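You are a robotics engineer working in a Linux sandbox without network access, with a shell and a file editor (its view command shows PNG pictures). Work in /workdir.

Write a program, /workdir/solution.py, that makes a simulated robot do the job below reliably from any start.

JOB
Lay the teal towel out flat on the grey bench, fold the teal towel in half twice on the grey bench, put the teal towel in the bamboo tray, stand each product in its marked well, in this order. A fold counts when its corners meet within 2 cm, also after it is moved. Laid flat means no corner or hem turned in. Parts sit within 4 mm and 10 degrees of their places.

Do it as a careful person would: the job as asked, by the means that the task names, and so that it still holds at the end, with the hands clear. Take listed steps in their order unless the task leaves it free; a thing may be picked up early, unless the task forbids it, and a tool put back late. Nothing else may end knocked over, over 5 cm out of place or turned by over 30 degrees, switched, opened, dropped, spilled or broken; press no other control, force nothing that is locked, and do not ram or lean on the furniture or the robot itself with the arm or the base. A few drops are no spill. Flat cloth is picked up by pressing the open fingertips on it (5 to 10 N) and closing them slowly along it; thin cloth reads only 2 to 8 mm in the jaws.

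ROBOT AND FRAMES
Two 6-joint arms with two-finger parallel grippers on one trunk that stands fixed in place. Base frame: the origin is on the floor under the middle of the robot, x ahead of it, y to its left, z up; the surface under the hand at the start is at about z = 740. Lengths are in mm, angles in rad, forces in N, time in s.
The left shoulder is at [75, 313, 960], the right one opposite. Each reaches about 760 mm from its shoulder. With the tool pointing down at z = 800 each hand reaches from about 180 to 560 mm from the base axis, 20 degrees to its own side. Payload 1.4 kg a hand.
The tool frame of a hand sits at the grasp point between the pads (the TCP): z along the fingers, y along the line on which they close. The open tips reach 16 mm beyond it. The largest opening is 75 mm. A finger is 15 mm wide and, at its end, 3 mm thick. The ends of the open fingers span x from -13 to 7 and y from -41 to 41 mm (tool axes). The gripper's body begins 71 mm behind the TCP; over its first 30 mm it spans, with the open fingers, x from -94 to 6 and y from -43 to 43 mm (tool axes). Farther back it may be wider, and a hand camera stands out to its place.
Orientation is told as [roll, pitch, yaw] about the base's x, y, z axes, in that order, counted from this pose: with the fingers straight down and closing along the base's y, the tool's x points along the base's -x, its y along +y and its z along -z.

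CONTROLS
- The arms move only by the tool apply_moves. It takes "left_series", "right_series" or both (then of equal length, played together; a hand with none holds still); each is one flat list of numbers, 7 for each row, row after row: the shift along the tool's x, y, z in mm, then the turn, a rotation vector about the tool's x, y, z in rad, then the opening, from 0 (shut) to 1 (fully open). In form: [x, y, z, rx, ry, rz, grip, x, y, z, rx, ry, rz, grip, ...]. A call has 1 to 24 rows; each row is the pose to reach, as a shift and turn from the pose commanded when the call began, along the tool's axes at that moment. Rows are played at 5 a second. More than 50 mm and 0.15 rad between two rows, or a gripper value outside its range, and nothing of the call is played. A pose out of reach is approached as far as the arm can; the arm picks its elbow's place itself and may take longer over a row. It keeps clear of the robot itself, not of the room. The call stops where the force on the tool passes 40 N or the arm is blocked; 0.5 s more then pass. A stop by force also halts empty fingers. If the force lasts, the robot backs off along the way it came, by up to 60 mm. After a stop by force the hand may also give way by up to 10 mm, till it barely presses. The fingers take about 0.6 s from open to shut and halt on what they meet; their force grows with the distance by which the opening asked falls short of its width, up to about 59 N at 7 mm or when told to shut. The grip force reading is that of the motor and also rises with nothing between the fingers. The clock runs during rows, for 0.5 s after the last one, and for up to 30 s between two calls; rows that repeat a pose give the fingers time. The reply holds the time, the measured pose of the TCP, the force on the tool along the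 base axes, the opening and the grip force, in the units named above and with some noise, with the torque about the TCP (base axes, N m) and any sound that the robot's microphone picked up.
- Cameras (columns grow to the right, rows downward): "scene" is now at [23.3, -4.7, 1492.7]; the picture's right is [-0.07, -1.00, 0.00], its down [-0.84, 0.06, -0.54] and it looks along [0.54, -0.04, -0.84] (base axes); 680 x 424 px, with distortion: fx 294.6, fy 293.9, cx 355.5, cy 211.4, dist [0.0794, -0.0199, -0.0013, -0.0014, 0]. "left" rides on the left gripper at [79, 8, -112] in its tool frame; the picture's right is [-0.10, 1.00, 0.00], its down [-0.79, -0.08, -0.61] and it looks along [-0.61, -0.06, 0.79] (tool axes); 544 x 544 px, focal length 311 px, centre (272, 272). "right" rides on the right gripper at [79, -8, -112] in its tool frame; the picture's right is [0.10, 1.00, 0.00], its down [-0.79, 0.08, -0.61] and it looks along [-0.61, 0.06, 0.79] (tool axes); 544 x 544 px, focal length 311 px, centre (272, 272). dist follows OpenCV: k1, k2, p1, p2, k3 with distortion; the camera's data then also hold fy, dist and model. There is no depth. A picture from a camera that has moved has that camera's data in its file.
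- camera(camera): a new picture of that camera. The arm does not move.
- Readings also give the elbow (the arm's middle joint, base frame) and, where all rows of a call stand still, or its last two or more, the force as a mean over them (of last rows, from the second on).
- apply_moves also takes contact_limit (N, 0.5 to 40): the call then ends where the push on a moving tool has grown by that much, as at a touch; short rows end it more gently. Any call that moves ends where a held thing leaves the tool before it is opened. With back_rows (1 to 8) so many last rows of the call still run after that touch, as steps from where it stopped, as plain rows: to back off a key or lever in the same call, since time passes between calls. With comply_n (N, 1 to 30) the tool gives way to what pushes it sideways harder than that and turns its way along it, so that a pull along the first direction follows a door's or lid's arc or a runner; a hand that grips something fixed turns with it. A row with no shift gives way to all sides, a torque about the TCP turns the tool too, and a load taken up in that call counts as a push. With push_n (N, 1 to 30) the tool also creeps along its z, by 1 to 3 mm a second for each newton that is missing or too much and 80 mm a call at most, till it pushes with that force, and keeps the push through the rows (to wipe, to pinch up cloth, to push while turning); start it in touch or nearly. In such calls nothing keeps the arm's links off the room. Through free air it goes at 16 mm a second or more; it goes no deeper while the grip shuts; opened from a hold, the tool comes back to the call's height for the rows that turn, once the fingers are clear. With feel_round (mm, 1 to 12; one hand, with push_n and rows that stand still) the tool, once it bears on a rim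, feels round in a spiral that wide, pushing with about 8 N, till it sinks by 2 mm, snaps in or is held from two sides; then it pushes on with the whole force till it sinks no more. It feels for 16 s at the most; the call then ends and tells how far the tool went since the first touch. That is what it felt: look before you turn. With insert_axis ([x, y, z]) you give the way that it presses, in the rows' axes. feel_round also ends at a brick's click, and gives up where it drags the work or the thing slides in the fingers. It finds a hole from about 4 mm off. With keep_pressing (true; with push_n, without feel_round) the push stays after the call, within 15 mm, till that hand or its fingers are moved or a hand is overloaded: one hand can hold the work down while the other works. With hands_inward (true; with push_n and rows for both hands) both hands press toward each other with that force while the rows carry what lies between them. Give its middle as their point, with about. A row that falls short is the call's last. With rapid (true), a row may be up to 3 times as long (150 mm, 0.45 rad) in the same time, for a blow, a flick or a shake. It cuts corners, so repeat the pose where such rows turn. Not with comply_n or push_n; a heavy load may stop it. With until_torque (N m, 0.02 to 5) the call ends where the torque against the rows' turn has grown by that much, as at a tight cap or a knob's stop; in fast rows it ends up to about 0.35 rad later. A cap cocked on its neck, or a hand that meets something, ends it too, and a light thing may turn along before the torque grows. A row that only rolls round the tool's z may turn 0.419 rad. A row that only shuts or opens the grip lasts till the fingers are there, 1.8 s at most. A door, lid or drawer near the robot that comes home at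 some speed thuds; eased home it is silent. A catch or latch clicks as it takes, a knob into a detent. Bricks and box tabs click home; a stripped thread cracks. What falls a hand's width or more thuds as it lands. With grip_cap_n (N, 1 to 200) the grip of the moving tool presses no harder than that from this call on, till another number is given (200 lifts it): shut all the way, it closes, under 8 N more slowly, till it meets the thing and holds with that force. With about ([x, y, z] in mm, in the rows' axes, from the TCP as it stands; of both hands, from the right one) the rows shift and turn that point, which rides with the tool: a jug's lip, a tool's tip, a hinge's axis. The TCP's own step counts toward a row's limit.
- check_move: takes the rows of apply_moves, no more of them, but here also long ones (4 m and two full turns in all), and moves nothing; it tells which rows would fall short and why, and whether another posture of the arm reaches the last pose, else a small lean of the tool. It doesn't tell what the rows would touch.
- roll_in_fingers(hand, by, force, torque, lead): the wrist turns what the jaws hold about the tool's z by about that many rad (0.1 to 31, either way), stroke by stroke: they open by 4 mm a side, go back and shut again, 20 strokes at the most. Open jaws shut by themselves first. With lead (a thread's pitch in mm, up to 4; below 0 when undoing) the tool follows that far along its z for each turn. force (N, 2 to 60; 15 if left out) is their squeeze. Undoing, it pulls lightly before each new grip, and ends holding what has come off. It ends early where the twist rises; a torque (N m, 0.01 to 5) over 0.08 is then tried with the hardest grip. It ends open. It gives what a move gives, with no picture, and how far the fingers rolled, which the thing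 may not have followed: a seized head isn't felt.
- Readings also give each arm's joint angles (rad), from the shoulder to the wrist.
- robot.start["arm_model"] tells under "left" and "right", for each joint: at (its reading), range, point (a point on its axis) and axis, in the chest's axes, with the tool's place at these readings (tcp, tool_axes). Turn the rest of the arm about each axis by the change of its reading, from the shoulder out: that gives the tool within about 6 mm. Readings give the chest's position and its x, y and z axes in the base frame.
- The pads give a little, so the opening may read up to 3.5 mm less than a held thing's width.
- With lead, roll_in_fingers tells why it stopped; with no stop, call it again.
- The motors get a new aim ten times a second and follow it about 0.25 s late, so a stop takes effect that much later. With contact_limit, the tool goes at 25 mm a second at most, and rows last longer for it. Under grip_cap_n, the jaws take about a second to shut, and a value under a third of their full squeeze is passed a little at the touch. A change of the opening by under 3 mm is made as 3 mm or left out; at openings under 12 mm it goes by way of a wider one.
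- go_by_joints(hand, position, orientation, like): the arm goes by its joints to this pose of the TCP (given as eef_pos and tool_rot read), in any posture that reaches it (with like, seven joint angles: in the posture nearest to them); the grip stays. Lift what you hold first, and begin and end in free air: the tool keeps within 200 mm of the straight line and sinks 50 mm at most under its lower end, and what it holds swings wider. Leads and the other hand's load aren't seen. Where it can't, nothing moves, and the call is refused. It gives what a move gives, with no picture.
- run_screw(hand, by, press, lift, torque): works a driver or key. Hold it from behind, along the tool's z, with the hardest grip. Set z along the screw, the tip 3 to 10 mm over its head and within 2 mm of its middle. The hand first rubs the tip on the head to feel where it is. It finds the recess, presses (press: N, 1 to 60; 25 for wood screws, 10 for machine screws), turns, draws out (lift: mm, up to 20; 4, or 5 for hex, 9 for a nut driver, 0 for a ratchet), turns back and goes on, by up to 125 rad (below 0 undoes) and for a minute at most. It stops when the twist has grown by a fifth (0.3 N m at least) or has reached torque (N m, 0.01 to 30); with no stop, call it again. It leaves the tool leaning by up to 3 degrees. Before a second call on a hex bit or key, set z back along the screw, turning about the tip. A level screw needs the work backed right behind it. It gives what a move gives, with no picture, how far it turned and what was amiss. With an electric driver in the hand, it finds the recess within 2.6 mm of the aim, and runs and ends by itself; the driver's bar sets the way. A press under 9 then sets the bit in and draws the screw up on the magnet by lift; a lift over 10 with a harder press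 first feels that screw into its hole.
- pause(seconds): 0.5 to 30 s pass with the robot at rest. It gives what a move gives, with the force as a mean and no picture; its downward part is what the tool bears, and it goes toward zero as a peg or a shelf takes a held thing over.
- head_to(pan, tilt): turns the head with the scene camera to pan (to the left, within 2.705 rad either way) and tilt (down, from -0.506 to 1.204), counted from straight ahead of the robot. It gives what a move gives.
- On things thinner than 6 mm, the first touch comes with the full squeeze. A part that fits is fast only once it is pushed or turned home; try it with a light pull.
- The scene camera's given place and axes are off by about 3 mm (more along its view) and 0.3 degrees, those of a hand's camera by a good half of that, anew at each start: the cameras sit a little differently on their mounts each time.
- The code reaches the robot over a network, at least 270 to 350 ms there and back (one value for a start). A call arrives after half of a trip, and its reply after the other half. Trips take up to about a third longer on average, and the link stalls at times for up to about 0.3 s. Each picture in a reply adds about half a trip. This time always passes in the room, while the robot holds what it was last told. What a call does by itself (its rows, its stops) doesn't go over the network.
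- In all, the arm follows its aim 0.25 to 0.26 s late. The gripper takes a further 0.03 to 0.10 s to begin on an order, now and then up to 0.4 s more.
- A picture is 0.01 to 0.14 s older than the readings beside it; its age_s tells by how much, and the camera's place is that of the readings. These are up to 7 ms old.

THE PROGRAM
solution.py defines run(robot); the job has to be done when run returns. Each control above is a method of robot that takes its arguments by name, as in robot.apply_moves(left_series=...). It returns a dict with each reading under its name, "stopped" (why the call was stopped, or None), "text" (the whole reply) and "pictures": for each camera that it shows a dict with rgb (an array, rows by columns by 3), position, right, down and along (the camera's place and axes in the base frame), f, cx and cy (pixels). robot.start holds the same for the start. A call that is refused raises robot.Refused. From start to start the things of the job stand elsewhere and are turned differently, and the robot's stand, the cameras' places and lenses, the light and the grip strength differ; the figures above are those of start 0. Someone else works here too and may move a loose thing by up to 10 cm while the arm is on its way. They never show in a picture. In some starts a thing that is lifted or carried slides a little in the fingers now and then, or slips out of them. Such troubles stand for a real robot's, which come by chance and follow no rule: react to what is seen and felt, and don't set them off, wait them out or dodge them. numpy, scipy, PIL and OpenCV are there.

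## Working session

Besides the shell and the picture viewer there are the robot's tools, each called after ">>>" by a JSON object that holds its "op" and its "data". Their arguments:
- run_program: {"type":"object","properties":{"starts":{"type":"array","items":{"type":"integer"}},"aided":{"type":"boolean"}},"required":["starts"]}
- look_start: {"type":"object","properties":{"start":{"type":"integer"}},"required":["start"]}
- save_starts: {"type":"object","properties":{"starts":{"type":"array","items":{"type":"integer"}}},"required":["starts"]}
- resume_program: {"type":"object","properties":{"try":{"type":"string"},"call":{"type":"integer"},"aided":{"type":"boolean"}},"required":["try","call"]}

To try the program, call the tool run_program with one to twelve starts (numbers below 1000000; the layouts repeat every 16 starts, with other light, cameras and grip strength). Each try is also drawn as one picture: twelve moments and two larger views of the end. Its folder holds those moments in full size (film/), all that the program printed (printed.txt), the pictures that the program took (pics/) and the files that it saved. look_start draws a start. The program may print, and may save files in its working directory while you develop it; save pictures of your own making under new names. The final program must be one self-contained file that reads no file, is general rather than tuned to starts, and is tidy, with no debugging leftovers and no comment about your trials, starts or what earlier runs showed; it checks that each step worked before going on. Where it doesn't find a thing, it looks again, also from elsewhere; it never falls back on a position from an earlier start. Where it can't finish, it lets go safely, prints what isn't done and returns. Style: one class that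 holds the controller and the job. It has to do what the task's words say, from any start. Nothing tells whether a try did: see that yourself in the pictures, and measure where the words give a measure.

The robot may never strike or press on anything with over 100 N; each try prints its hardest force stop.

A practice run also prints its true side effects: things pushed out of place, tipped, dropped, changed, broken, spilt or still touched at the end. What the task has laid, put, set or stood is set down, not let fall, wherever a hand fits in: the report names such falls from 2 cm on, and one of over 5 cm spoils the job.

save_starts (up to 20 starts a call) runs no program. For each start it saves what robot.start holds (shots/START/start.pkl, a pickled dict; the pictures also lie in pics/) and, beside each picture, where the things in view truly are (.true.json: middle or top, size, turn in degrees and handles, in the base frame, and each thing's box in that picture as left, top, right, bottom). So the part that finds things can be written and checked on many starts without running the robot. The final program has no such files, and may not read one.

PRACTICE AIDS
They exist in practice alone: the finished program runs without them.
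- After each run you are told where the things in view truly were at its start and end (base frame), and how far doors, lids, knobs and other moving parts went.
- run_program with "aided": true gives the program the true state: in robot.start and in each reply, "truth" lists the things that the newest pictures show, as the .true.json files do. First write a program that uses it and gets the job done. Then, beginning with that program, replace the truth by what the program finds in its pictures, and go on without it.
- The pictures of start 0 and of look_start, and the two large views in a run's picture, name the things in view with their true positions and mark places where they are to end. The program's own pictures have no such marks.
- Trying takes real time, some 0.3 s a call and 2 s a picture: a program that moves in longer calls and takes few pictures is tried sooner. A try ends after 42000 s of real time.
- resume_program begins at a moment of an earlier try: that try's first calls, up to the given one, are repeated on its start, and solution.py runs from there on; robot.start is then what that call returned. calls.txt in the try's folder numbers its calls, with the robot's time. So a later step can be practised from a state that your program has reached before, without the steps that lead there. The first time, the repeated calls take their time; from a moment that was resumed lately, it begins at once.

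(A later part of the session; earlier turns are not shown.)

```bash
cd /workdir && sed -n 1,245p src/e_cloth.py
```

```text
    # -------------------------------------------------------------- handling the towel

    def wooden(self, view):
        """Points on the wooden things near the robot: the tray, and the board that the goods stand on."""
        grid = ground(200, 565, -500, 450, BENCH + 8, 2)
        red, _, blue = np.moveaxis(sample(view["rgb"], project(view, grid)), -1, 0)
        return grid[cv2.morphologyEx((red > 1.5 * blue + 0.1).astype("u1"), cv2.MORPH_OPEN, np.ones((3, 3))) > 0]

    def find_lane(self, view):
        """The middle of the free strip of bench between the tray and the goods."""
        right = placed(self.things["tray"], [(x, y, 0) for x in (-120, 120) for y in (-120, 120)])[:, 1].max()
        left = min((y for _, y, _ in self.wooden(view) if y > right + 100), default=450)
        margin = min(175, (left - right) / 2)
        return np.clip(-60, right + margin, left - margin)

    def free_spot(self, point):
        """Whether the fingers can pinch at a point and keep clear of the tray's rim, the caddy and the goods."""
        tray, caddy = (abs(relative(self.things[name], point)[:2]) for name in ("tray", "caddy"))
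        return abs(tray.max() - 120) > 32 and (caddy - (100, 65)).max() > 32 and point[1] < self.lane + 165

    def pinch_pose(self, hand, point, yaw):
        """The tool's orientation for a pinch at a point, as upright as there is room for; None if there is none."""
        def room(tilt):
            poses = [by_tips(point + lift * UP, facing(yaw, tilt)) for lift in (-10, 70)]
            return min(min(self.room(hand, *pose), self.apart({hand: pose}) / 2) for pose in poses)

        best = max(range(-30, 41, 10), key=lambda tilt: min(room(tilt), 10) - abs(tilt) / 10)
        return facing(yaw, best) if room(best) > 2 else None

    def press(self, spots, opening, depth=14):
        """Set the fingertips down on the cloth, each hand at its (point, rotation), and press with some 8 N."""
        self.move({hand: [by_tips(p + 14 * UP, R)] for hand, (p, R) in spots.items()}, opening=opening)
        self.move({hand: [by_tips(p + at_height(p - self.tips(hand), -depth), R)] for hand, (p, R) in spots.items()},
                  step=8)

    def pinch(self, spots, opening, depth=14, sweeps=None):
        """Press the open fingers on the cloth and close them slowly along it. With a sweep (direction, roll) the
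        leading finger stays where it is, and the hand rolls on so that the other one keeps down on the bench."""
        self.press(spots, opening, depth)
        pressed = {hand: self.aim(hand) for hand in spots}

        def row(hand, index, gap):
            p, R = pressed[hand]
            direction, roll = sweeps[hand] if sweeps else (np.zeros(3), 0)
            closed = (opening - max(gap, 6)) / 2
            share = min(1, (opening / max(gap, 6) - 1) / (opening / 20 - 1))
            tips = p + TIP * R[:, 2] + closed * direction - 0.6 * (index % 2) * UP
            return *by_tips(tips, leaning(R, bearing(direction), share * roll)), gap

        for _ in range(4):
            if self.play({hand: [row(hand, i, gap) for i, gap in enumerate(
                    [*np.linspace(self.opening[hand], min(13, self.opening[hand]), 13)[1:], 0, 0])] for hand in spots}):
                break
            self.opening.update({hand: self.gap(hand) * (self.gap(hand) > 13) for hand in spots})
            self.move({hand: [row(hand, 0, self.gap(hand))[:2]] for hand in spots}, step=8)

    def holds(self, hand):
        return self.opening[hand] == 0 and self.gap(hand) > 0.5

    def set_opening(self, hands, opening):
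        self.play({hand: [(*self.aim(hand), opening)] for hand in hands})

    def rise(self, hands, by=50):
        """Lift the hands, also where a first call ends because the fingers turn out to be empty."""
        tops = [{hand: (self.tips(hand) + by * UP, self.aim(hand)[1]) for hand in hands}]
        return self.carry(tops, step=25, rest=0) or self.carry(tops, step=25, rest=0)

    def drape(self, stations, **options):
        """Carry the cloth through stations. Tells whether the hands got there and still hold it."""
        return self.carry(stations, **options) and all(self.holds(hand) for hand in stations[0])

    def let_go(self, hands=HANDS, opening=45):
        self.set_opening(hands, opening)
        self.rise(hands, 60)
        self.park(hands)

    def take_corner(self, hand, corner, grips):
        """Pinch a corner, seen as (point, inward bearing, merit), and lift it a little. Gives the twist of the grip
        that held, or None."""
        point, inward, merit = corner
        for inset, aside, twist, opening in grips:
            def spot():
                place = point + inset * heading(inward) - aside * SIDE[hand] * heading(inward + 90)
                return place, self.pinch_pose(hand, place, inward + twist * SIDE[hand])

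            place, R = spot()
            if R is None:
                continue
            if self.pose(hand)[0][2] < 830:
                self.move({hand: [by_tips(place + 75 * UP, R)]}, opening=OPEN)
            elif not self.travel({hand: by_tips(place + 75 * UP, R)}, opening=OPEN):
                return None
            near = [c for c in self.towel_corners(self.look(hand), point[2])
                    if np.linalg.norm(c[0] - point) < 25 and abs(wrapped(c[1] - inward)) < 30]
            if near:
                point, inward, _ = near[0]
            elif merit > 10:
                return None
            place, better = spot()
            self.pinch({hand: (place, R if better is None else better)}, opening)
            self.rise([hand], 45)
            if self.holds(hand):
                return twist
        return None

    def trail(self):
        """Draw the towel out over the lane by the right hand, so that it fans out from there. Except for the first
        time it hangs from the hand before, each time turned and let down differently. Tells if it is still held."""
        lane = self.lane * heading(90)
        way = [(lane + (300, -110, 845), facing(38)), (lane + (305, -169, 795), facing(60, 25))]
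        if self.trails:
            down = [(480, -25, 940, 25), (420, -130, 835, 10)]
            if self.trails % 3 == 0:
                down = [(400, 45, 940, 20), (305, -30, 835, 5)]
            way = [(at_height(self.tips("right"), 940), self.aim("right")[1])]
            R = facing(self.trails * 53 % 130 - 35)
            for *place, lean in [(450, 10, 1040, 40), (505, 65, 1130, 50), (500, 60, 1050, 42), *down,
                                 (300, -150, 775, 0)]:
                way.append((lane + place, leaning(R, bearing(lane + place - arm_base("right")), lean)))
        self.trails += 1
        return self.drape([{"right": spot} for spot in way], step=30)

    def next_corner(self, corners, least):
        """Of these corners the one that looks most like the other end of a hem that leads to the right hand, if it
        scores enough."""
        def score(corner):
            hem = (self.tips("right") - corner[0])[:2]
            return (corner[2] - 0.8 * abs(abs(wrapped(corner[1] - bearing(hem))) - 39)
                    - 0.4 * max(0, abs(np.linalg.norm(hem) - 235) - 15))

        return max((corner for corner in corners if score(corner) > least), key=score, default=None)

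    def pinchable(self, view):
        """The towel's corners that lie clear of other things."""
        return [corner for corner in self.towel_corners(view) if self.free_spot(corner[0] + 26 * heading(corner[1]))]

    def spread(self, first, stacked=False):
        """Take the towel by this corner, trail it till the next corner lies free, and hang it out by the two. Tells
        whether the towel was taken up at all."""
        flip = 180 * (abs(wrapped(first[1] - 35)) > 100)
        grips = [(17, 0, flip, 36), (24, 0, flip, 42), (33, 0, flip, 50), (40, 0, flip, 62)]
        twists = {"right": flip if stacked and self.take_top("right", first, flip)
                  else self.take_corner("right", first, grips[not self.trails:])}
        self.robot.held(first)
        for tries in range(6 * self.holds("right")):
            if not self.trail():
                break
            corners = self.pinchable(self.look("scene"))
            second = self.next_corner(corners, -6 - 3 * tries)
            self.robot.hung(second)
            if second:
                flip = 180 * (abs(wrapped(second[1] + 35)) > 100)
                grips = [(30, 12, 45, 44), (30, 12, 45, 48), (33, 0, 0, 54)] if not flip else [(26, 0, 180, 44)] * 2
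                twists["left"] = self.take_corner("left", second, grips)
                self.robot.held(second)
                span = np.clip(np.linalg.norm(self.tips("left") - self.tips("right")) - 6, 210, 290)
                if twists["left"] is not None and self.hang_out(twists, span):
                    return True
                self.let_go(["left"])
            elif any(merit > 22 for _, _, merit in corners) and (tries > 2 or first[2] < 10 or self.gap("right") > 6):
                break
        self.give_up()
        return twists["right"] is not None

    def give_up(self):
        """Lay what the hands hold of the towel down in the lane."""
        self.lay_down([{hand: (np.array([300, self.lane + 115 * SIDE[hand], 752]), self.aim(hand)[1])
                        for hand in HANDS if self.holds(hand)}])

    def take_top(self, hand, corner, twist):
        """Pinch only the top layer at a corner of the folded towel. Tells whether the hand holds it."""
        opening = 38 if corner[0][2] > BENCH + 18 else 41
        for _ in range(5):
            self.take_corner(hand, corner, [(42, 0, twist, opening)])
            self.robot.top(hand, opening)
            gap = self.gap(hand) * self.holds(hand)
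            if 2.5 < gap < 5.8:
                return True
            if gap:
                self.shift([hand], -36 * UP, step=12)
                self.set_opening([hand], opening + 6)
                self.rise([hand], 36)
            opening += 5 if gap < 4 else -7
        return False

    def unfold(self, quad, layers):
        """Open a towel that isn't folded well: take the two corners that lie uppermost, and hang it out by them."""
        ahead = bearing(quad[1] + quad[2] - quad[0] - quad[3])
        if layers == 2:
            held = self.take_top("right", (at_height(quad[0], BENCH + 10), ahead + 45, 0), 45)
        else:
            aside = at_height(quad[:2].mean(0), BENCH + 75), leaning(facing(ahead), 90, 28)
            held = (self.take_top("right", (at_height(quad[3], BENCH + 20), ahead - 45, 0), -45)
                    and self.drape([{"right": aside}], step=20))
        if not (held and self.take_top("left", (at_height(quad[3], BENCH + 5 + 2.5 * layers), ahead - 45, 0), 45)
                and self.hang_out(dict.fromkeys(HANDS, 45), 245)):
            self.give_up()

    def hang_out(self, twists, span, far=False):
        """Lift the towel by the two corners that the hands hold till it hangs free, and lay it down with them near
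        the robot or far from it. The way down starts at a shallow slope, so that the lower hem trails and isn't
        tucked under. Tells whether the grips held."""
        way = [(325, 865, 10), (470, 1045, 35), (590, 1050, 55), (520, 1000, 45), (300, 775, 10), (268, 749, -5)]
        if far:
            way = [(450, 850, 0), (330, 1045, 0), (212, 1050, -10), (285, 1000, -5), (505, 775, 0), (525, 751, 0)]
        turns = {hand: leaning(facing((0.45 * wrapped(2 * twists[hand]) - 51) * side), -90 * side, 14 * (not far))
                 for hand, side in SIDE.items()}
        stations = [{hand: (np.array([x, self.lane + 5 + span / 2 * SIDE[hand], z]), leaning(turns[hand], 0, lean))
                     for hand in HANDS} for x, z, lean in way]
        middle = sum(self.tips(hand) + stations[0][hand][0] for hand in HANDS) / 4
        half = unit(unit(self.tips("left") - self.tips("right")) + heading(90)) * span / 2
        turning = {hand: (middle + side * half, halfway(self.aim(hand)[1], turns[hand])) for hand, side in SIDE.items()}
        self.carry([turning, *stations[:3]], step=30, rest=5)
        if self.holds("right") and not self.holds("left"):
            return False
        self.lay_down(stations[3:])
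        self.hung_far = far
        return True

    def lay_down(self, stations):
        """Lay the hanging towel down along stations, also if one hand has lost it, and let go."""
        if stations[0] and not self.carry(stations, step=20):
            self.carry(stations[len(stations) > 1:], step=20)
        self.let_go()

    def free_hems(self, view):
        """The hems that lie free, each as its right and its left end as seen from outside. The surest come first,
        and those that lie opposite the one by which the towel last hung."""
        outline, hems = self.towel_outline(view)[0], []
        for right, left in permutations(self.towel_corners(view), 2):
            hem = left[0] - right[0]
            askew = abs(wrapped(bearing(hem) - np.array([right[1], left[1]]) - (45, 135))).max()
            bulge = np.cross(unit(hem), outline - right[0])[:, 2].max()
            flaws = 0.5 * askew + 0.4 * max(0, abs(np.linalg.norm(hem) - 305) - 15) + 0.5 * max(0, bulge - 10)
            doubt, (ahead, across, _) = flaws - min(right[2], left[2]), unit(hem)
            if doubt < 15:
                hems.append((doubt + 6 * abs(ahead) + across * (-12 if self.hung_far else 12), right[0], left[0]))
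        return [ends for _, *ends in sorted(hems, key=lambda hem: hem[0])]

    def hem_grip(self, hand, end, along, inwards, far):
        """How a hand can take the end of a hem: a grip, its twist, and how far along the hem there is room for it."""
        turned = not far and abs(wrapped(bearing(inwards) - bearing(end - arm_base(hand)))) > 85
        grip, twist = ((end, inwards, along), 45) if turned else ((end, along, inwards), -45)
        for by in range(0, 71, 10):
            point = np.maximum(end + 22 * along + (by + 22) * inwards, (NEAREST, -np.inf, 0))
```

```bash
cd /workdir && cat dev/hooks.py dev/x33b.py dev/x34.py dev/x35.py dev/x32.py; cat tmp/a3.py
```

```text
ORD={}
def fmt(x): return str(np.round(x).astype(int).tolist()).replace(' ','')
def towel_hooks(j,s,limit):
    def corners(): return np.array(s.truth['teal towel']['own_corners'])
    def tw(layers,q,L,a): s.p('TW',layers,q.round().tolist(),L.round(),round(a,3),corners().tolist()); ORD['q']=q; s.mark('tw%d'%s.n)
    def gap(i,h,g,hid=0):
        c=corners(); s.p('PEEK',{11:'f1',17:'f2',22:'tray'}[round(h-BENCH)],'right',s.n,g)
        if h==BENCH+11:
            if i==3:
                r=np.argsort(c[:,1]); R=sorted(r[:2],key=lambda i:c[i,2]); Lf=sorted(r[2:],key=lambda i:c[i,2]); ORD['o']=[R[0],R[1],Lf[1],Lf[0]]
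                A,B,C,D=c[ORD['o']]; u=unit(at_height(A+B-C-D,0)); F=np.array([u,np.cross(u,UP)]).T
                print('f1',fmt([(B-A)@F,(C-D)@F*[-1,1]]),end='')
            print(' m%.0f'%g,end='' if i==3 else '|')
        else:
            A,B,C,D=c[ORD.get('o',[0,1,2,3])]; q=ORD['q']; q=np.roll(q,3-np.linalg.norm(q-c.mean(0),axis=1).argmin(),0); yaw=bearing(q[1]+q[2]-q[0]-q[3]); F=np.array([-heading(yaw),heading(yaw+90)]).T
            x=fmt(np.array([B-A,C-A,D-A])@F); d=np.linalg.norm(c[:,None,:2]-c[:,:2],axis=-1).max()
            print('TRAY'+fmt(relative(j.things['tray']*[1,1,0]+[0,0,squared(j.things['tray'][2])],q.mean(0))[:2]) if h==BENCH+22 else '',x,'%.0f m%.0f h%.0f'%(d,g,hid),end='|')
    def again():
        print('AGAIN',int(j.reading['clock']),end=' '); s.mark('again%d'%s.n)
    def held(c):
        h='left' if j.holds('left') or j.pose('left')[0][2]<880 else 'right'
        s.p('HOLD',h,s.n,round(c[2]),j.gap(h)); ORD['new']=h
        print('%s%d/%.0f'%(h[0].upper(),c[2],j.gap(h)),end='')
    def hung(c):
        T=corners(); d=np.linalg.norm(T-j.tips('right'),axis=1); k=d.argmin(); s.p('HANG',s.n,d.round(),c)
        if ORD.pop('new',0)=='right': print('n%d'%(d<60).sum(),end='')
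        if c is None: print('.',end='')
        else:
            e=np.linalg.norm(T[:,:2]-c[0][:2],axis=1); print('+' if e.min()<18 and (e.argmin()-k)%2 else '-',end='')
    def top(h,o): print('%s%d:%.0f'%(h[0],o,j.gap(h)),end=' ')
    s.__dict__.update(top=top,tw=tw,gap=gap,again=again,held=held,hung=hung)
    p=s.p
    def guard(*a):
        p(*a)
        if a[0]=='DRAPE': print('D%d:%.0f,%.0f'%(a[1],j.gap('left'),j.gap('right'))+'s'*int(sum(a[3])>0),end='')
        if a[0]=='FOLDGAP': print('g%.0f,%.0f'%(j.gap('left'),j.gap('right')),end='')
        if a[0]=='BRUSH': print('b%d'%a[1],end='')
        if a[0]=='FLAT':
            print(' %d'%(100*a[1]),end=' ')
            if j.reading['clock']>limit: raise RuntimeError('long')
    s.p=guard
def order(s):
    c=np.array(s.truth['teal towel']['own_corners']); a=c[:,2].argmin(); d=max(((a+1)%4,(a-1)%4),key=lambda i:c[i,2]); b=(2*a-d)%4; ORD['o']=[a,b,(a+2)%4,d]
def report(j,s,tag):
    t=s.truth['bamboo tray']; T=[*t['centre'][:2],squared(t['yaw'])]; c=relative(T,np.array(s.truth['teal towel']['own_corners'])[ORD['o']])[:,[1,0,2]]
    print(tag,fmt(T),fmt(c[0,:2]),fmt((c[1:]-c[0])[:,:2]),fmt(c[:,2]-745),'%.0f'%np.linalg.norm(c[:,None,:2]-c[:,:2],axis=-1).max(),s.truth['teal towel']['top_z'])
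def peer(j,target,direction,distance):
    eye=target+distance*unit(direction); best=(-1e9,None)
    for yaw,tilt,roll in product(range(-135,136,15),range(-30,31,10),range(-40,41,10)):
        R=facing(yaw,tilt,roll); p=eye-R@[79,-8,-112]; x,y,z=np.array([[0.1,1,0],[-0.79,0.08,-0.61],[-0.61,0.06,0.79]])@((target-eye)@R)
        if z<=0 or abs(x/z)>0.62 or not -0.62<y/z<-0.15 or (p+TIP*R[:,2])[2]-41*abs(R[2,1])<785: continue
        best=max(best,(min(j.room('right',p,R),6)-abs(x/z),(p,R)),key=lambda o:o[0])
    return best
DEPTH=5; OVER=10
def main(j,s):
    towel_hooks(j,s,9999)
    q=j.folded(j.survey(['tray']),4); q=np.roll(q,2-(q@heading(45)).argmax(),0); order(s); report(j,s,'start')
    yaw=squared(j.things['tray'][2]); u,v=heading(yaw+90),heading(yaw)
    T=at_height(j.things['tray'],0); d=114-((q-T)@u).max(); back=((q[:2]-T)@u); print('d',round(d),back.round(),((q-T)@v).round())
    R=facing(yaw-90); p=at_height(T+((q[:2].mean(0)-T)@v)*v+(back.min()-12)*u,TRAY_FLOOR+5)
    j.travel(j.station({'right':(p+45*UP,R)}),opening=OPEN); j.look('right')
    j.press({'right':(p+12*UP,R)},OPEN,12); print(j.reading['right_contact_force'],j.tips('right')-p); t0=j.tips('right')
    for k in (d+32,8,8,8):
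        j.shift(['right'],k*u,step=6); j.look('scene'); report(j,s,fmt((j.tips('right')-t0)@u))
    j.shift(['right'],-12*u,step=6)
    j.rise(['right'],60); j.look('right'); report(j,s,'up')
    j.corner_gap(q+(d+5)*u,2,4,TRAY_FLOOR); j.overlook()
def order(s):
    c=np.array(s.truth['teal towel']['own_corners']); a=c[:,2].argmin(); d=max(((a+1)%4,(a-1)%4),key=lambda i:c[i,2]); b=(2*a-d)%4; ORD['o']=[a,b,(a+2)%4,d]
def report(j,s,tag):
    t=s.truth['bamboo tray']; T=[*t['centre'][:2],squared(t['yaw'])]; c=relative(T,np.array(s.truth['teal towel']['own_corners'])[ORD['o']])[:,[1,0,2]]
    print(tag,fmt(T),fmt(c[0,:2]),fmt((c[1:]-c[0])[:,:2]),fmt(c[:,2]-745),'%.0f'%np.linalg.norm(c[:,None,:2]-c[:,:2],axis=-1).max(),s.truth['teal towel']['top_z'])
def main(j,s):
    towel_hooks(j,s,9999)
    q=j.folded(j.survey(['tray']),4); q=np.roll(q,2-(q@heading(45)).argmax(),0); order(s); report(j,s,'start')
    yaw=squared(j.things['tray'][2]); u,v=heading(yaw+90),heading(yaw)
    along, across = unit(q[3] - q[0]), unit(q[1] - q[0])
    PINCHES[4]=(12,76,60,14,20,0,5.3)
    holding = j.take_edge({"right": (q[0], along, across)}, 4)
    middle = at_height(j.things['tray'], 0) + (holding["right"][0] - TOWEL / 4) * heading(yaw)
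    way = [(at_height(j.tips("right"), 790), leaning(facing(bearing(across)), bearing(along), -12))]
    way += [(middle + back * heading(yaw + 90) + z * UP, leaning(facing(yaw), yaw + 90, lean))
                    for back, z, lean in ((110, 820, -12), (-35, 805, -12), (-55, 775, -12), (-52, 756, 25),(-30,756,25),(-15,756,25))]
    for part in (way[:4],way[4:5],way[5:6],way[6:]):
        j.drape([{"right": spot} for spot in part], step=12 if len(part)>1 else 6); j.look('scene'); report(j,s,fmt(j.tips('right')-part[-1][0]))
    j.let_go(["right"], 55); q=j.folded(j.overlook(),4); report(j,s,'end'); q=np.roll(q,2-(q@heading(45)).argmax(),0)
    j.corner_gap(q,2,4,TRAY_FLOOR)
def main(j,s):
    j.reading=s.start; j.sent={h:j.read_pose(h) for h in HANDS}; j.opening=dict.fromkeys(HANDS,0)
    along=np.cross(UP,unit(at_height(j.tips('left')-j.tips('right'),0)))
    def show(tag):
        j.look('right'); c=np.array(s.truth['teal towel']['own_corners']); o=ORD.setdefault('o',[sorted(p,key=lambda i:c[i,2]) for p in np.argsort(c[:,1]).reshape(2,2)])
        print(tag,fmt([c[b]-c[a] for a,b in o]),end='|')
    show('held')
    T={h:(j.tips(h),j.aim(h)[1]) for h in HANDS}
    aside = {hand: j.aim(hand)[1][:, 1] * np.sign(j.aim(hand)[1][2, 1])*(-1,-1,1) for hand in HANDS}
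    j.play({hand: [(*j.aim(hand, (gap - 5) / 2 * aside[hand]), gap) for gap in (12, 20, 28, 36, 44, 44)] for hand in HANDS})
    show('open')
    j.carry([{h:(p+a*along+z*UP,leaning(R,bearing(along),l)) for h,(p,R) in T.items()} for a,z,l in ((26,20,8),(30,35,16),(25,80,30))],step=10)
    show('end')
def main(j,s):
    towel_hooks(j,s,700)
    j.calibrate(); s.mark('cal')
    print(j.do_towel(),int(j.reading['clock']),end=' '); s.mark('stowed')
exec(open('/workdir/tmp/fl.py').read().split("if __name")[0])
P=pickle.load(open('/workdir/tmp/peeks.pkl','rb')); j=Job.__new__(Job); out=[]; ims=[]
for v in P:
    v=dict(v,rgb=v['rgb'].astype('f4'),clear=v['clear'].astype('f4')); q=v['quad']; c=v['c']; e=np.linalg.norm(c[:,None,:2]-c[:,:2],axis=-1).max()
    if np.linalg.norm((v['eye']-q[3])[:2])>60: continue
    grid=ground(-125,-40,-125,-25,0,1); px=project(v,q[3]+grid[...,:2]@unit(q[3]-q[[2,0]]))
    g=np.log(sample(v['rgb'],px)[...,1]+.03); ok=cv2.erode((sample(v['clear'],px)>.99).astype('u1'),np.ones((13,13)))>0
    d=abs(cv2.GaussianBlur(g,(0,0),1)-cv2.GaussianBlur(g,(0,0),3))*ok
    out.append((int((d>0.03).sum()),int((d>0.05).sum()),round(e),v['run'],v['n'],round(ok.mean(),2))); ims.append(cv2.resize((d*3000).clip(0,255).astype('u1'),None,fx=1.5,fy=1.5)[...,None].repeat(3,2))
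print(*sorted(out)[::-1][:14],sep='\n'); print(min(o[-1] for o in out))
```

```bash
cd /workdir && cat src/b_arm.py
```

```text
class Unfinished(Exception):
    """A step of the job can't be completed."""


class Job:
    """The controller of the two arms and the job that it does."""

    def __init__(self, robot):
        self.robot = robot
        self.reading = robot.start
        self.errors = {hand: np.zeros(10) for hand in HANDS}  # of the joints' readings, see arm_joints
        self.mounts = {camera: np.zeros(6) for camera in HANDS + ("scene",)}
        self.sent = {hand: self.read_pose(hand) for hand in HANDS}  # the commanded poses, in the readings' terms
        self.opening = {hand: OPEN for hand in HANDS}
        self.things = {}    # name: (x, y, yaw)
        self.products = {}  # name: middle and axis, as last seen
        self.stood = set()  # the products that are in their wells
        self.head = robot.start["head pan, tilt"]
        self.taken_at = None  # where the left hand can set down the product that it holds
        self.trails = 0     # how often the towel has been trailed over the bench
        self.hung_far = False  # whether the hem by which the towel last hung lies on the far side
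        self.lane = 0.0     # y of the middle of the free strip of bench in front of the robot

    # -------------------------------------------------------------- poses

    def read_pose(self, hand):
        angles = self.reading[hand + "_tool_rot"]
        return np.array(self.reading[hand + "_eef_pos"]), Rotation.from_euler("xyz", angles).as_matrix() @ TOOL_DOWN

    def true_pose(self, hand, p, R):
        """Where the tool truly is when it reads as (p, R)."""
        pivots, axes, shares, _ = arm_joints(hand, p, R)
        for pivot, twist in zip(pivots[::-1], turn(axes * (shares @ self.errors[hand])[:, None])[::-1]):
            p, R = pivot + twist @ (p - pivot), twist @ R
        return p, R

    def as_read(self, hand, p, R):
        """How the tool reads when it truly is at (p, R)."""
        read_p, read_R = p, R
        for _ in range(4):
            true_p, true_R = self.true_pose(hand, read_p, read_R)
            read_p, read_R = read_p + p - true_p, turn(rotvec(R @ true_R.T @ read_R))
        return read_p, read_R

    def pose(self, hand):
        return self.true_pose(hand, *self.read_pose(hand))

    def aim(self, hand, shift=(0, 0, 0)):
        """The commanded pose, shifted."""
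        p, R = self.true_pose(hand, *self.sent[hand])
        return p + shift, R

    def tips(self, hand):
        p, R = self.pose(hand)
        return p + TIP * R[:, 2]

    def gap(self, hand):
        return self.reading[hand + "_finger_gap"]

    def room(self, hand, p, R):
        """How well a pose keeps clear of the joint limits, the robot's deck and the bench; below zero it doesn't."""
        balls, radii = BALLS[:, :3] @ R.T + p, BALLS[:, 3]
        deck = np.maximum(balls[:, 0] - DECK[0], balls[:, 2] - DECK[1]) - radii
        return min(arm_joints(hand, *self.as_read(hand, p, R))[3], deck.min() / 2, (balls[:, 2] - radii - BENCH).min())

    def apart(self, poses):
        """How far the wrists keep from each other with the hands at these poses, or else where they are."""
        a, b = (wrist_balls(hand, *self.as_read(hand, *poses.get(hand, self.aim(hand)))) for hand in HANDS)
        return (np.linalg.norm(a[:, None, :3] - b[:, :3], axis=2) - a[:, 3:] - b[:, 3]).min()

    def eased(self, hand, tips, R):
        """The pose with the fingertips at tips and, of the orientations near R that have room, the nearest."""
        out = bearing(np.asarray(tips) - arm_base(hand))
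        best = (-np.inf, None)
        for twist, lean in sorted(product((0, 6, -6, 12, -12, 20, -20), (0, 7, -7, 14, -14, 21, 28, 36, 45)),
                                  key=np.linalg.norm):
            pose = by_tips(tips, leaning(turn(np.radians(twist) * UP) @ R, out, lean))
            room = self.room(hand, *pose)
            if room > 3:
                return pose
            best = max(best, (room, pose), key=lambda option: option[0])
        return best[1]

    def station(self, spots):
        """Poses for the hands' (fingertips, orientation): eased, and leaning inwards if the wrists would meet."""
        for lean in range(0, 36, 5):
            middle = np.mean([tips for tips, _ in spots.values()], 0)
            poses = {hand: self.eased(hand, tips, leaning(R, bearing(middle - tips), lean))
                     for hand, (tips, R) in spots.items()}
            if len(poses) == 1 or self.apart(poses) > 35:
                break
        return poses

    # -------------------------------------------------------------- moving

    def play(self, rows, **options):
        """Play each hand's rows of (position, rotation, opening in mm). Tells whether they all ran."""
        for first in range(0, len(next(iter(rows.values()))), 24):
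            series = {}
            for hand, own in rows.items():
                origin, frame = self.sent[hand]
                numbers = series[hand + "_series"] = []
                for p, R, self.opening[hand] in own[first:first + 24]:
                    p, R = self.sent[hand] = self.as_read(hand, p, R)
                    numbers += np.r_[(p - origin) @ frame, rotvec(frame.T @ R), self.opening[hand] / OPEN].tolist()
            self.reading = self.robot.apply_moves(**series, **options)
            ran = not self.reading["stopped"] and "out of reach" not in self.reading["text"]
            if not ran or "push_n" in options:
                self.sent.update({hand: self.read_pose(hand) for hand in rows})
            if not ran:
                return False
        return True

    def move(self, paths, step=40, opening=None, rest=1, **options):
        """Move the hands together, each through its list of poses, in rows of at most step mm."""
        rows = {hand: [self.aim(hand)] for hand in paths}
        for poses in zip(*paths.values()):
            legs = {hand: (*rows[hand][-1], p - rows[hand][-1][0], rotvec(R @ rows[hand][-1][1].T))
                    for hand, (p, R) in zip(paths, poses)}
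            count = 1 + int(max(max(np.linalg.norm(shift) / step, np.linalg.norm(twist) / 0.13)
                                for _, _, shift, twist in legs.values()))
            for hand, (p, R, shift, twist) in legs.items():
                rows[hand] += [(p + shift * i / count, turn(twist * i / count) @ R) for i in range(1, count + 1)]
        return self.play({hand: [(*pose, self.opening[hand] if opening is None else opening)
                                 for pose in own[1:] + own[-1:] * rest] for hand, own in rows.items()}, **options)

    def shift(self, hands, by, **options):
        return self.move({hand: [self.aim(hand, by)] for hand in hands}, **options)

    def carry(self, stations, **options):
        """Move through stations, each the (fingertips, orientation) of every hand that moves."""
        poses = [self.station(spots) for spots in stations]
        return self.move({hand: [pose[hand] for pose in poses] for hand in poses[0]}, **options)

    def travel(self, poses, **options):
        """Take the hands to these poses by a way that passes over everything on the bench. Where the arms are
        stopped, they back away from the robot and from each other and try again."""
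        for _ in range(3):
            stations = [{} for _ in range(6)]
            for hand, (p, R) in poses.items():
                start, start_R = self.aim(hand)
                start, end = start + TIP * start_R[:, 2], p + TIP * R[:, 2]
                middle_R = halfway(start_R, R)
                if np.linalg.norm(rotvec(R @ start_R.T)) > 2:  # the short way round may pass the wrist's stop
                    middle_R = facing(bearing((start + end) / 2 - arm_base(hand)), 20)
                turns = start_R, halfway(start_R, middle_R), middle_R, halfway(middle_R, R), R
                for station, tips, own_R in zip(stations, np.linspace(start, end, 5), turns):
                    station[hand] = at_height(tips, max(tips[2], SAFE - TIP)), own_R
                stations[-1][hand] = end, R
            self.carry(stations, **options)
            off = max(np.linalg.norm(self.tips(hand) - tips) for hand, (tips, _) in stations[-1].items())
            if 12 < off < 35:
                self.sent.update({hand: self.read_pose(hand) for hand in poses})
                self.carry(stations[-1:], **options)
            if off < 35:
                return True
            for hand in poses:
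                ahead = np.clip(340 - self.pose(hand)[0][0], -30, 45)
                self.shift([hand], (ahead, 15 * SIDE[hand], 25), step=15)
        return False

    def park(self, hands=HANDS):
        """Move the hands out of the scene camera's view of the bench."""
        places = {hand: np.array([260, 470 * SIDE[hand], 960]) for hand in hands}
        poses = {hand: (p, facing()) for hand, p in places.items() if np.linalg.norm(self.pose(hand)[0] - p) > 20}
        if poses:
            self.travel(poses, step=46)
```

```bash
cd /workdir && cat src/c_see.py; cat dev/build.py
```

```text
    # -------------------------------------------------------------- pictures

    def look(self, camera):
        """A new picture, white-balanced on the bench, with the camera's true place."""
        picture = self.robot.camera(camera=camera)["pictures"][camera]
        view = {
            "camera": camera,
            "given": (np.array(picture["position"], float),
                      np.array([picture[axis] for axis in ("right", "down", "along")], float).T),
            "focal": np.array([picture["f"], picture.get("fy", picture["f"])]),
            "centre": np.array([picture["cx"], picture["cy"]]) - 0.5,
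            "dist": picture.get("dist", [0] * 5),
            "slack": np.zeros(6),
        }
        rgb = np.asarray(picture["rgb"], "f4")
        clear = np.ones(rgb.shape[:2], "u1")
        if camera in HANDS:
            view["read"] = self.read_pose(camera)
        self.aim_camera(view)
        for hand in HANDS:
            for part in self.arm_parts(hand, hand == camera):
                if hand == camera or ((part - view["eye"]) @ view["axes"][:, 2]).min() > 20:
                    cv2.fillConvexPoly(clear, cv2.convexHull(project(view, part).astype("i4")), 0)
        view["clear"] = clear.astype("f4")
        pixels = project(view, ground(200, 900, -500, 500, BENCH, 8))
        colours = sample(rgb, pixels)[sample(view["clear"], pixels) > 0.99]
        if len(colours) < 20:
            colours = rgb.reshape(-1, 3)
        darkest = colours.min(1)
        view["rgb"] = rgb / np.median(colours[darkest >= 0.8 * np.percentile(darkest, 95)], 0).clip(20)
        return view

    def overlook(self):
        """A picture of the whole bench with the hands out of the way."""
        self.park()
        return self.look("scene")

    def arm_parts(self, hand, own_view):
        """Points whose convex hulls cover the arm; for its own camera only the gripper."""
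        p, R = self.pose(hand)
        half = self.gap(hand) / 2
        parts = [[(x, y, z) for x in (12, -96) for y in (-46, 46) for z in (-66, -130)]]
        for side in (-1, 1):
            parts.append([(x, side * (half + y), 17) for x in (6, -8) for y in (-2, 4)]
                         + [(x, side * (half + y), z) for x in (12, -82) for y in (-2, 27) for z in (-48, -72)])
        parts = [np.array(part) @ R.T + p for part in parts]
        if not own_view:
            joints = [*arm_joints(hand, p, R)[0][1:5], R @ [-44, 0, -110] + p]
            links = [(*pair, 48) for pair in zip(joints, joints[1:])] + [(joints[3], R @ [92, 0, -115] + p, 24)]
            ball = unit(np.indices((3, 3, 3)).reshape(3, -1).T - 1.0)
            parts += [np.r_[a + radius * ball, b + radius * ball] for a, b, radius in links]
        return parts

    def aim_camera(self, view):
        """Set the view's eye and axes from its given place and the calibration, and for a hand its true pose."""
        eye, axes = view["given"]
        camera = view["camera"]
        mount = self.mounts[camera]
        if camera in HANDS:
            p, R = view["read"]
            true_p, true_R = self.true_pose(camera, p, R)
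            eye, axes = true_p + true_R @ R.T @ (eye - p), true_R @ R.T @ axes
        view["eye"] = eye + axes @ mount[:3] + view["slack"][:3]
        view["axes"] = turn(view["slack"][3:]) @ axes @ turn(mount[3:])
        if camera in HANDS:
            twist = turn(view["slack"][3:])
            view["tool"] = eye + view["slack"][:3] + twist @ (true_p - eye), twist @ true_R

    # -------------------------------------------------------------- fitting edge models to pictures

    def trace(self, view, spots, across, span, contrast=None):
        """Search span pixels to each side of these spots for an edge with the given contrast, or with any. Gives
        the edges' pixels, their strengths (0 where there is none), and where the spot is in plain view."""
        step = max(0.5, span / 20)
        offsets = np.arange(-span - 3 * step, span + 3.1 * step, step)
        pixels = spots[:, None] + offsets[:, None] * across[:, None]
        if ("light", step) not in view:
            view["light", step] = cv2.GaussianBlur(view["rgb"] ** 2, (0, 0), 1.4 * step)
        light = sample(view["light", step], pixels)
        clear = sample(view["clear"], pixels) > 0.99
        rise = (light[:, 4:] - light[:, :-4]) * (clear[:, 4:] & clear[:, :-4])[..., None]
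        if contrast is None:
            weight = 0.7 / (light[:, 5:-1] + light[:, 1:-5] + 0.03)
            steps = [np.linalg.norm(weight * part, axis=2) for part in (rise[:, :-2], rise[:, 1:-1], rise[:, 2:])]
        else:
            steps = [(contrast[:, None] * part).sum(2) for part in (rise[:, :-2], rise[:, 1:-1], rise[:, 2:])]
        before, peak, after = steps
        offsets, rows = offsets[3:-3], np.arange(len(spots))
        strong = (peak >= before) & (peak > after) & (peak > 0.05) & (before > 0) & (after > 0)
        best = (strong * np.minimum(peak, 0.6 if contrast is None else 0.3) * (1 - 0.5 * (offsets / span) ** 2)).argmax(1)
        before, peak, after = before[rows, best], peak[rows, best], after[rows, best]
        shift = offsets[best] + step / 2 * (before - after) / np.minimum(before - 2 * peak + after, -1e-6)
        visible = clear[:, len(offsets) // 2 + 3]
        return spots + shift[:, None] * across, peak * (strong[rows, best] & visible), visible

    def match_edges(self, view, name, span):
        """Search for a thing's expected edges; gives points, pixels and directions, and how many are in view."""
        candidates, normals, contrast, coarse = EDGES[name]
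        if view["camera"] == "scene":
            span = min(span, 4)
        pose = self.things[name]
        candidates, normals = placed(pose, candidates), placed((0, 0, pose[2]), normals)
        spots = project(view, candidates)
        along = project(view, candidates[:, 0] + 0.1 * np.cross(UP, normals)) - spots[:, 0]
        across = unit(along[:, ::-1] * [1, -1])
        across *= np.sign(((project(view, candidates[:, 0] + 0.1 * normals) - spots[:, 0]) * across).sum(1))[:, None]
        outermost = np.arange(len(spots)), (spots * across[:, None]).sum(2).argmax(1)
        pixels, strength, visible = self.trace(view, spots[outermost], across, span, contrast)
        visible &= coarse | (span <= 8)
        if name == "bench" and view["camera"] == "scene":
            visible &= normals[:, 0] > -0.5  # the robot's own deck hides the near edge
        found = visible & (strength > 0)
        return candidates[outermost][found], pixels[found], across[found], visible.sum()

    def fit(self, views, names, spans, calibrate=(), still=False, slack=1.0):
        """Fit the named things' edges to the views, by moving the things (unless they are still), each view's
        camera within its slack, and the cameras to calibrate. Gives each view's share of edges that match."""
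        hands = [hand for hand in HANDS if hand in calibrate]
        blocks = {name: (self.things[name], np.array([30, 30, 10]) * (1e-5 if still else 1)) for name in names}
        for i, view in enumerate(views):
            blocks[i] = view["slack"], slack * np.repeat([1, 0.003], 3)
        for camera in calibrate:
            blocks["mount", camera] = self.mounts[camera], np.repeat([1.2, 0.002] if camera in HANDS else [2, 0.003], 3)
        for hand in hands:
            blocks["joints", hand] = self.errors[hand], [0.02, 0.05, 0.06, 0.07, 0.04, 0.04] + [0.015] * 4
        ends = np.cumsum([len(values) for values, _ in blocks.values()])
        columns = {key: slice(end - len(blocks[key][0]), end) for key, end in zip(blocks, ends)}
        prior = np.diag(1 / np.concatenate([sigma for _, sigma in blocks.values()]) ** 2)
        for hand in hands:  # the joints' errors mostly cancel out at the fingertips
            p = np.array([400, 300 * SIDE[hand], 780])
            pivots, axes, shares, _ = arm_joints(hand, p, facing())
            shift = np.cross(axes, p - pivots).T @ shares / 5
            prior[columns["joints", hand], columns["joints", hand]] += shift.T @ shift
        counts = np.zeros((len(views), len(names), 2))
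        for span in spans:
            matches = {(i, name): self.match_edges(view, name, span) for i, view in enumerate(views) for name in names}
            for _ in range(3):
                system = prior.copy()
                slope = prior @ np.concatenate([values * (key not in names) for key, (values, _) in blocks.items()])
                steps = {name: self.things[name].copy() for name in names}
                for (i, name), (points, pixels, across, visible) in matches.items():
                    error, rows = self.edge_errors(views[i], i, name, points, pixels, across, calibrate)
                    jacobian = np.zeros((len(error), len(prior)))
                    for key, part in rows.items():
                        jacobian[:, columns[key]] = part
                    weight = (1 + (error / (0.3 * span)) ** 2) ** -2 / (0.6 * span) ** 2
                    system += jacobian.T @ (jacobian * weight[:, None])
                    slope += jacobian.T @ (weight * error)
                    counts[i, names.index(name)] = (abs(error) < 1).sum(), visible
                change = np.linalg.solve(system, -slope)
                for key, (values, _) in blocks.items():
                    values += change[columns[key]]
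                for view in views:
                    self.aim_camera(view)
                for (i, name), (points, *rest) in matches.items():
                    matches[i, name] = placed(self.things[name], relative(steps[name], points)), *rest
        return counts[..., 0].sum(1) / np.maximum(counts[..., 1].sum(1), 40)

    def lock_on(self, view, names):
        """A first guess at an arm's errors: of several tries, the one whose edges fit its picture best."""
        hand, best = view["camera"], (-1, None)
        for pitch in np.radians([0, -3, 3]):
            for side in np.radians([0, -2.5, 2.5]):
                self.errors[hand][:] = np.r_[-0.45 * side, 0.7 * pitch, -0.9 * pitch, 1.2 * pitch, side, np.zeros(5)]
                self.mounts[hand][:] = view["slack"][:] = 0
                self.aim_camera(view)
                share = self.fit([view], names, (24, 14, 8, 5, 3), [hand], still=True)[0]
                if share > best[0]:
                    best = share, self.errors[hand].copy()
        self.errors[hand][:] = best[1]
        self.mounts[hand][:] = view["slack"][:] = 0
        self.aim_camera(view)
        return best[0]

    def edge_errors(self, view, index, name, points, pixels, across, calibrate):
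        """How far the points lie from their edges, in pixels, and how that changes with each block of unknowns."""
        error, *nudged = (((project(view, points + d) - pixels) * across).sum(1)
                          for d in np.vstack([np.zeros(3), 0.01 * np.eye(3)]))
        push = (np.array(nudged) - error).T / 0.01
        twist = np.cross(points - view["eye"], push)
        spin = np.radians(np.cross(points - at_height(self.things[name], 0), push)[:, 2])
        rows = {name: np.c_[push[:, :2], spin], index: -np.c_[push, twist]}
        camera = view["camera"]
        if camera in calibrate:
            rows["mount", camera] = -np.c_[push @ view["axes"], twist @ view["axes"]]
            if camera in HANDS:
                pivots, axes, shares, _ = arm_joints(camera, *view["read"])
                rows["joints", camera] = -(np.cross(points[:, None] - pivots, push[:, None]) * axes).sum(2) @ shares
        return error, rows

    # -------------------------------------------------------------- finding the furniture

    def find_bench(self, view):
        """The bench's pose, from its far edge and its two side edges."""
        grid = ground(450, 1400, -1000, 1000, BENCH, 4)
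        grey = sample(view["rgb"], project(view, grid)).min(2) > 0.5
        grey = cv2.morphologyEx(grey.astype("u1"), cv2.MORPH_OPEN, np.ones((9, 9)))
        outline = max(cv2.findContours(grey, cv2.RETR_EXTERNAL, cv2.CHAIN_APPROX_NONE)[0], key=cv2.contourArea)[:, 0]
        outline = grid[outline[:, 1], outline[:, 0]]
        best = (0, None)
        for yaw in np.arange(-20, 20.5, 0.5):
            x, y, _ = placed((0, 0, -yaw), outline).T
            xs, ys = np.arange(400, 800, 4), np.arange(-300, 300, 4)
            far = (abs(x - 425 - xs[:, None]) < 8).sum(1)
            sides = (abs(abs(y - ys[:, None]) - 595) < 8).sum(1)
            if far.max() + sides.max() > best[0]:
                centre = placed((0, 0, yaw), [xs[far.argmax()], ys[sides.argmax()], 0])
                best = far.max() + sides.max(), np.array([centre[0], centre[1], yaw])
        return best[1]

    def find_wooden(self, view, name):
        """The pose of the tray or the caddy that fits a level view of the bench best, near the last one if any."""
        scale = 0.4

        def detail(rgb):
            log = np.log(rgb.astype("f4") + 0.06)
            layers = np.dstack([log.mean(2), 1.5 * (log[..., 0] - log[..., 1]), 1.5 * (log[..., 2] - log[..., 1])])
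            wide = 12 if name == "caddy" else 30
            return cv2.GaussianBlur(layers, (0, 0), 2 * scale) - cv2.GaussianBlur(layers, (0, 0), wide * scale)

        size = 270 if name == "caddy" else 370
        window = (100, 1000, -750, 650)
        if name in self.things:
            window = self.things[name][[0, 0, 1, 1]] + np.array([-1, 1, -1, 1]) * (size / 2 + 115)
        grid = ground(*window, CADDY_TOP, 1 / scale)
        level = detail(sample(view["rgb"], project(view, grid), 0.8))
        patch = ground(-size / 2, size / 2, -size / 2, size / 2, 0, 1 / scale)
        best = (-1, None)
        for yaw in range(0, 360 if name == "caddy" else 90, 5):
            x, y, _ = np.moveaxis(placed((0, 0, -yaw), patch), -1, 0)
            model = np.full(patch.shape, 0.9)
            model[(abs(x) < 100) & (abs(y) < 65) if name == "caddy" else np.maximum(abs(x), abs(y)) < 120] = WOOD
            for well_x, well_y, radius, colour in WELLS.values() if name == "caddy" else ():
                model[np.hypot(x - well_x, y - well_y) < radius] = WOOD / 2
                model[(abs(x - well_x) < 25.5) & (abs(y - label_row(well_y)) < 6)] = colour
            _, score, _, (column, row) = cv2.minMaxLoc(cv2.matchTemplate(level, detail(model), cv2.TM_CCORR_NORMED))
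            if score > best[0]:
                best = score, np.array([*(grid[row, column, :2] + size / 2), yaw], float)
        return best[1]

    # -------------------------------------------------------------- calibrating

    def viewpoint(self, hand, target, distance, yaw=0, tilt=20, roll=0):
        """A pose from which the hand's camera sees the target clear of the fingers; yaw counts from the arm."""
        R = facing(bearing(target - arm_base(hand)) + yaw, tilt, roll)
        return target - R @ (distance * np.array([-0.22, 0, 0.975]) + [79, 8 * SIDE[hand], -112]), R

    def survey(self, names=("tray", "caddy")):
        """Find the tray or the caddy in the scene camera's picture, if need be with the head turned aside."""
        def fits(name):
            return name in self.things and self.fit([view], [name], (4, 4, 2))[0] > 0.45

        pan, tilt = self.head
        known = {name: pose.copy() for name, pose in self.things.items()}
        for aside in (0, 0.3, -0.3):
            if aside:
                self.reading = self.robot.head_to(pan=pan + aside, tilt=tilt)
            view = self.overlook()
            if "bench" not in self.things:
                known["bench"] = self.things["bench"] = self.find_bench(view)
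            for name in names:
                if not fits(name):
                    self.things[name] = self.find_wooden(view, name)
            missing = [name for name in names if not fits(name)]
            if not missing:
                break
            self.things = {name: pose.copy() for name, pose in known.items()}
        if aside:
            self.reading = self.robot.head_to(pan=pan, tilt=tilt)
        if missing:
            raise Unfinished(f"the {missing[0]} isn't to be seen")
        return view

    def calibrate(self):
        """Measure both arms' errors and the cameras' mounts from a few pictures of the furniture."""
        views = [self.survey()]
        self.fit(views, FURNITURE, (4, 4, 2))
        targets = {"left": at_height(self.things["caddy"], 760), "right": at_height(self.things["tray"], 760)}
        angles = {"left": [(340, 0, 35, 0), (280, -60, 20, 30), (280, 60, 20, -30)],
                  "right": [(330, 0, 10, 0), (300, 80, 10, -20), (320, -40, 20, 20)]}
        for i in range(3):
            self.travel({hand: self.viewpoint(hand, targets[hand], *angles[hand][i]) for hand in HANDS})
            for hand in HANDS:
                views.append(self.look(hand))
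                if i == 0:
                    self.lock_on(views[-1], FURNITURE)
        return self.fit(views, FURNITURE, (14, 8, 5, 3, 2, 2), HANDS + ("scene",))

"build.py EXPERIMENT [RUNPREFIX MARK] -> solution.py"
import sys,glob,pickle
src=''.join(open(f).read() for f in sorted(glob.glob('/workdir/src/*.py')))
if len(sys.argv)>1:
    S=[]
    for pre,mark in zip(sys.argv[2::2],sys.argv[3::2]):
        for d in sorted(glob.glob(f'/workdir/runs/{pre}*')):
            try: st=pickle.load(open(d+'/states.pkl','rb')).get(mark)
            except Exception: continue
            if st:
                calls={int(l.split()[0]):l for l in open(d+'/calls.txt') if l[0].isdigit()}; n=st[0]
                while 'camera' in calls.get(n,''): n-=1
                S.append((n,st[1],d.split('/')[-1])); print(d.split('/')[-1],n,end='; ')
    src+=f'\nSTATES={S!r}\n'+open('/workdir/dev/dbg.py').read()+open('/workdir/dev/hooks.py').read()+open(f'/workdir/dev/{sys.argv[1]}.py').read()
compile(src,'s','exec'); open('/workdir/solution.py','w').write(src)
```

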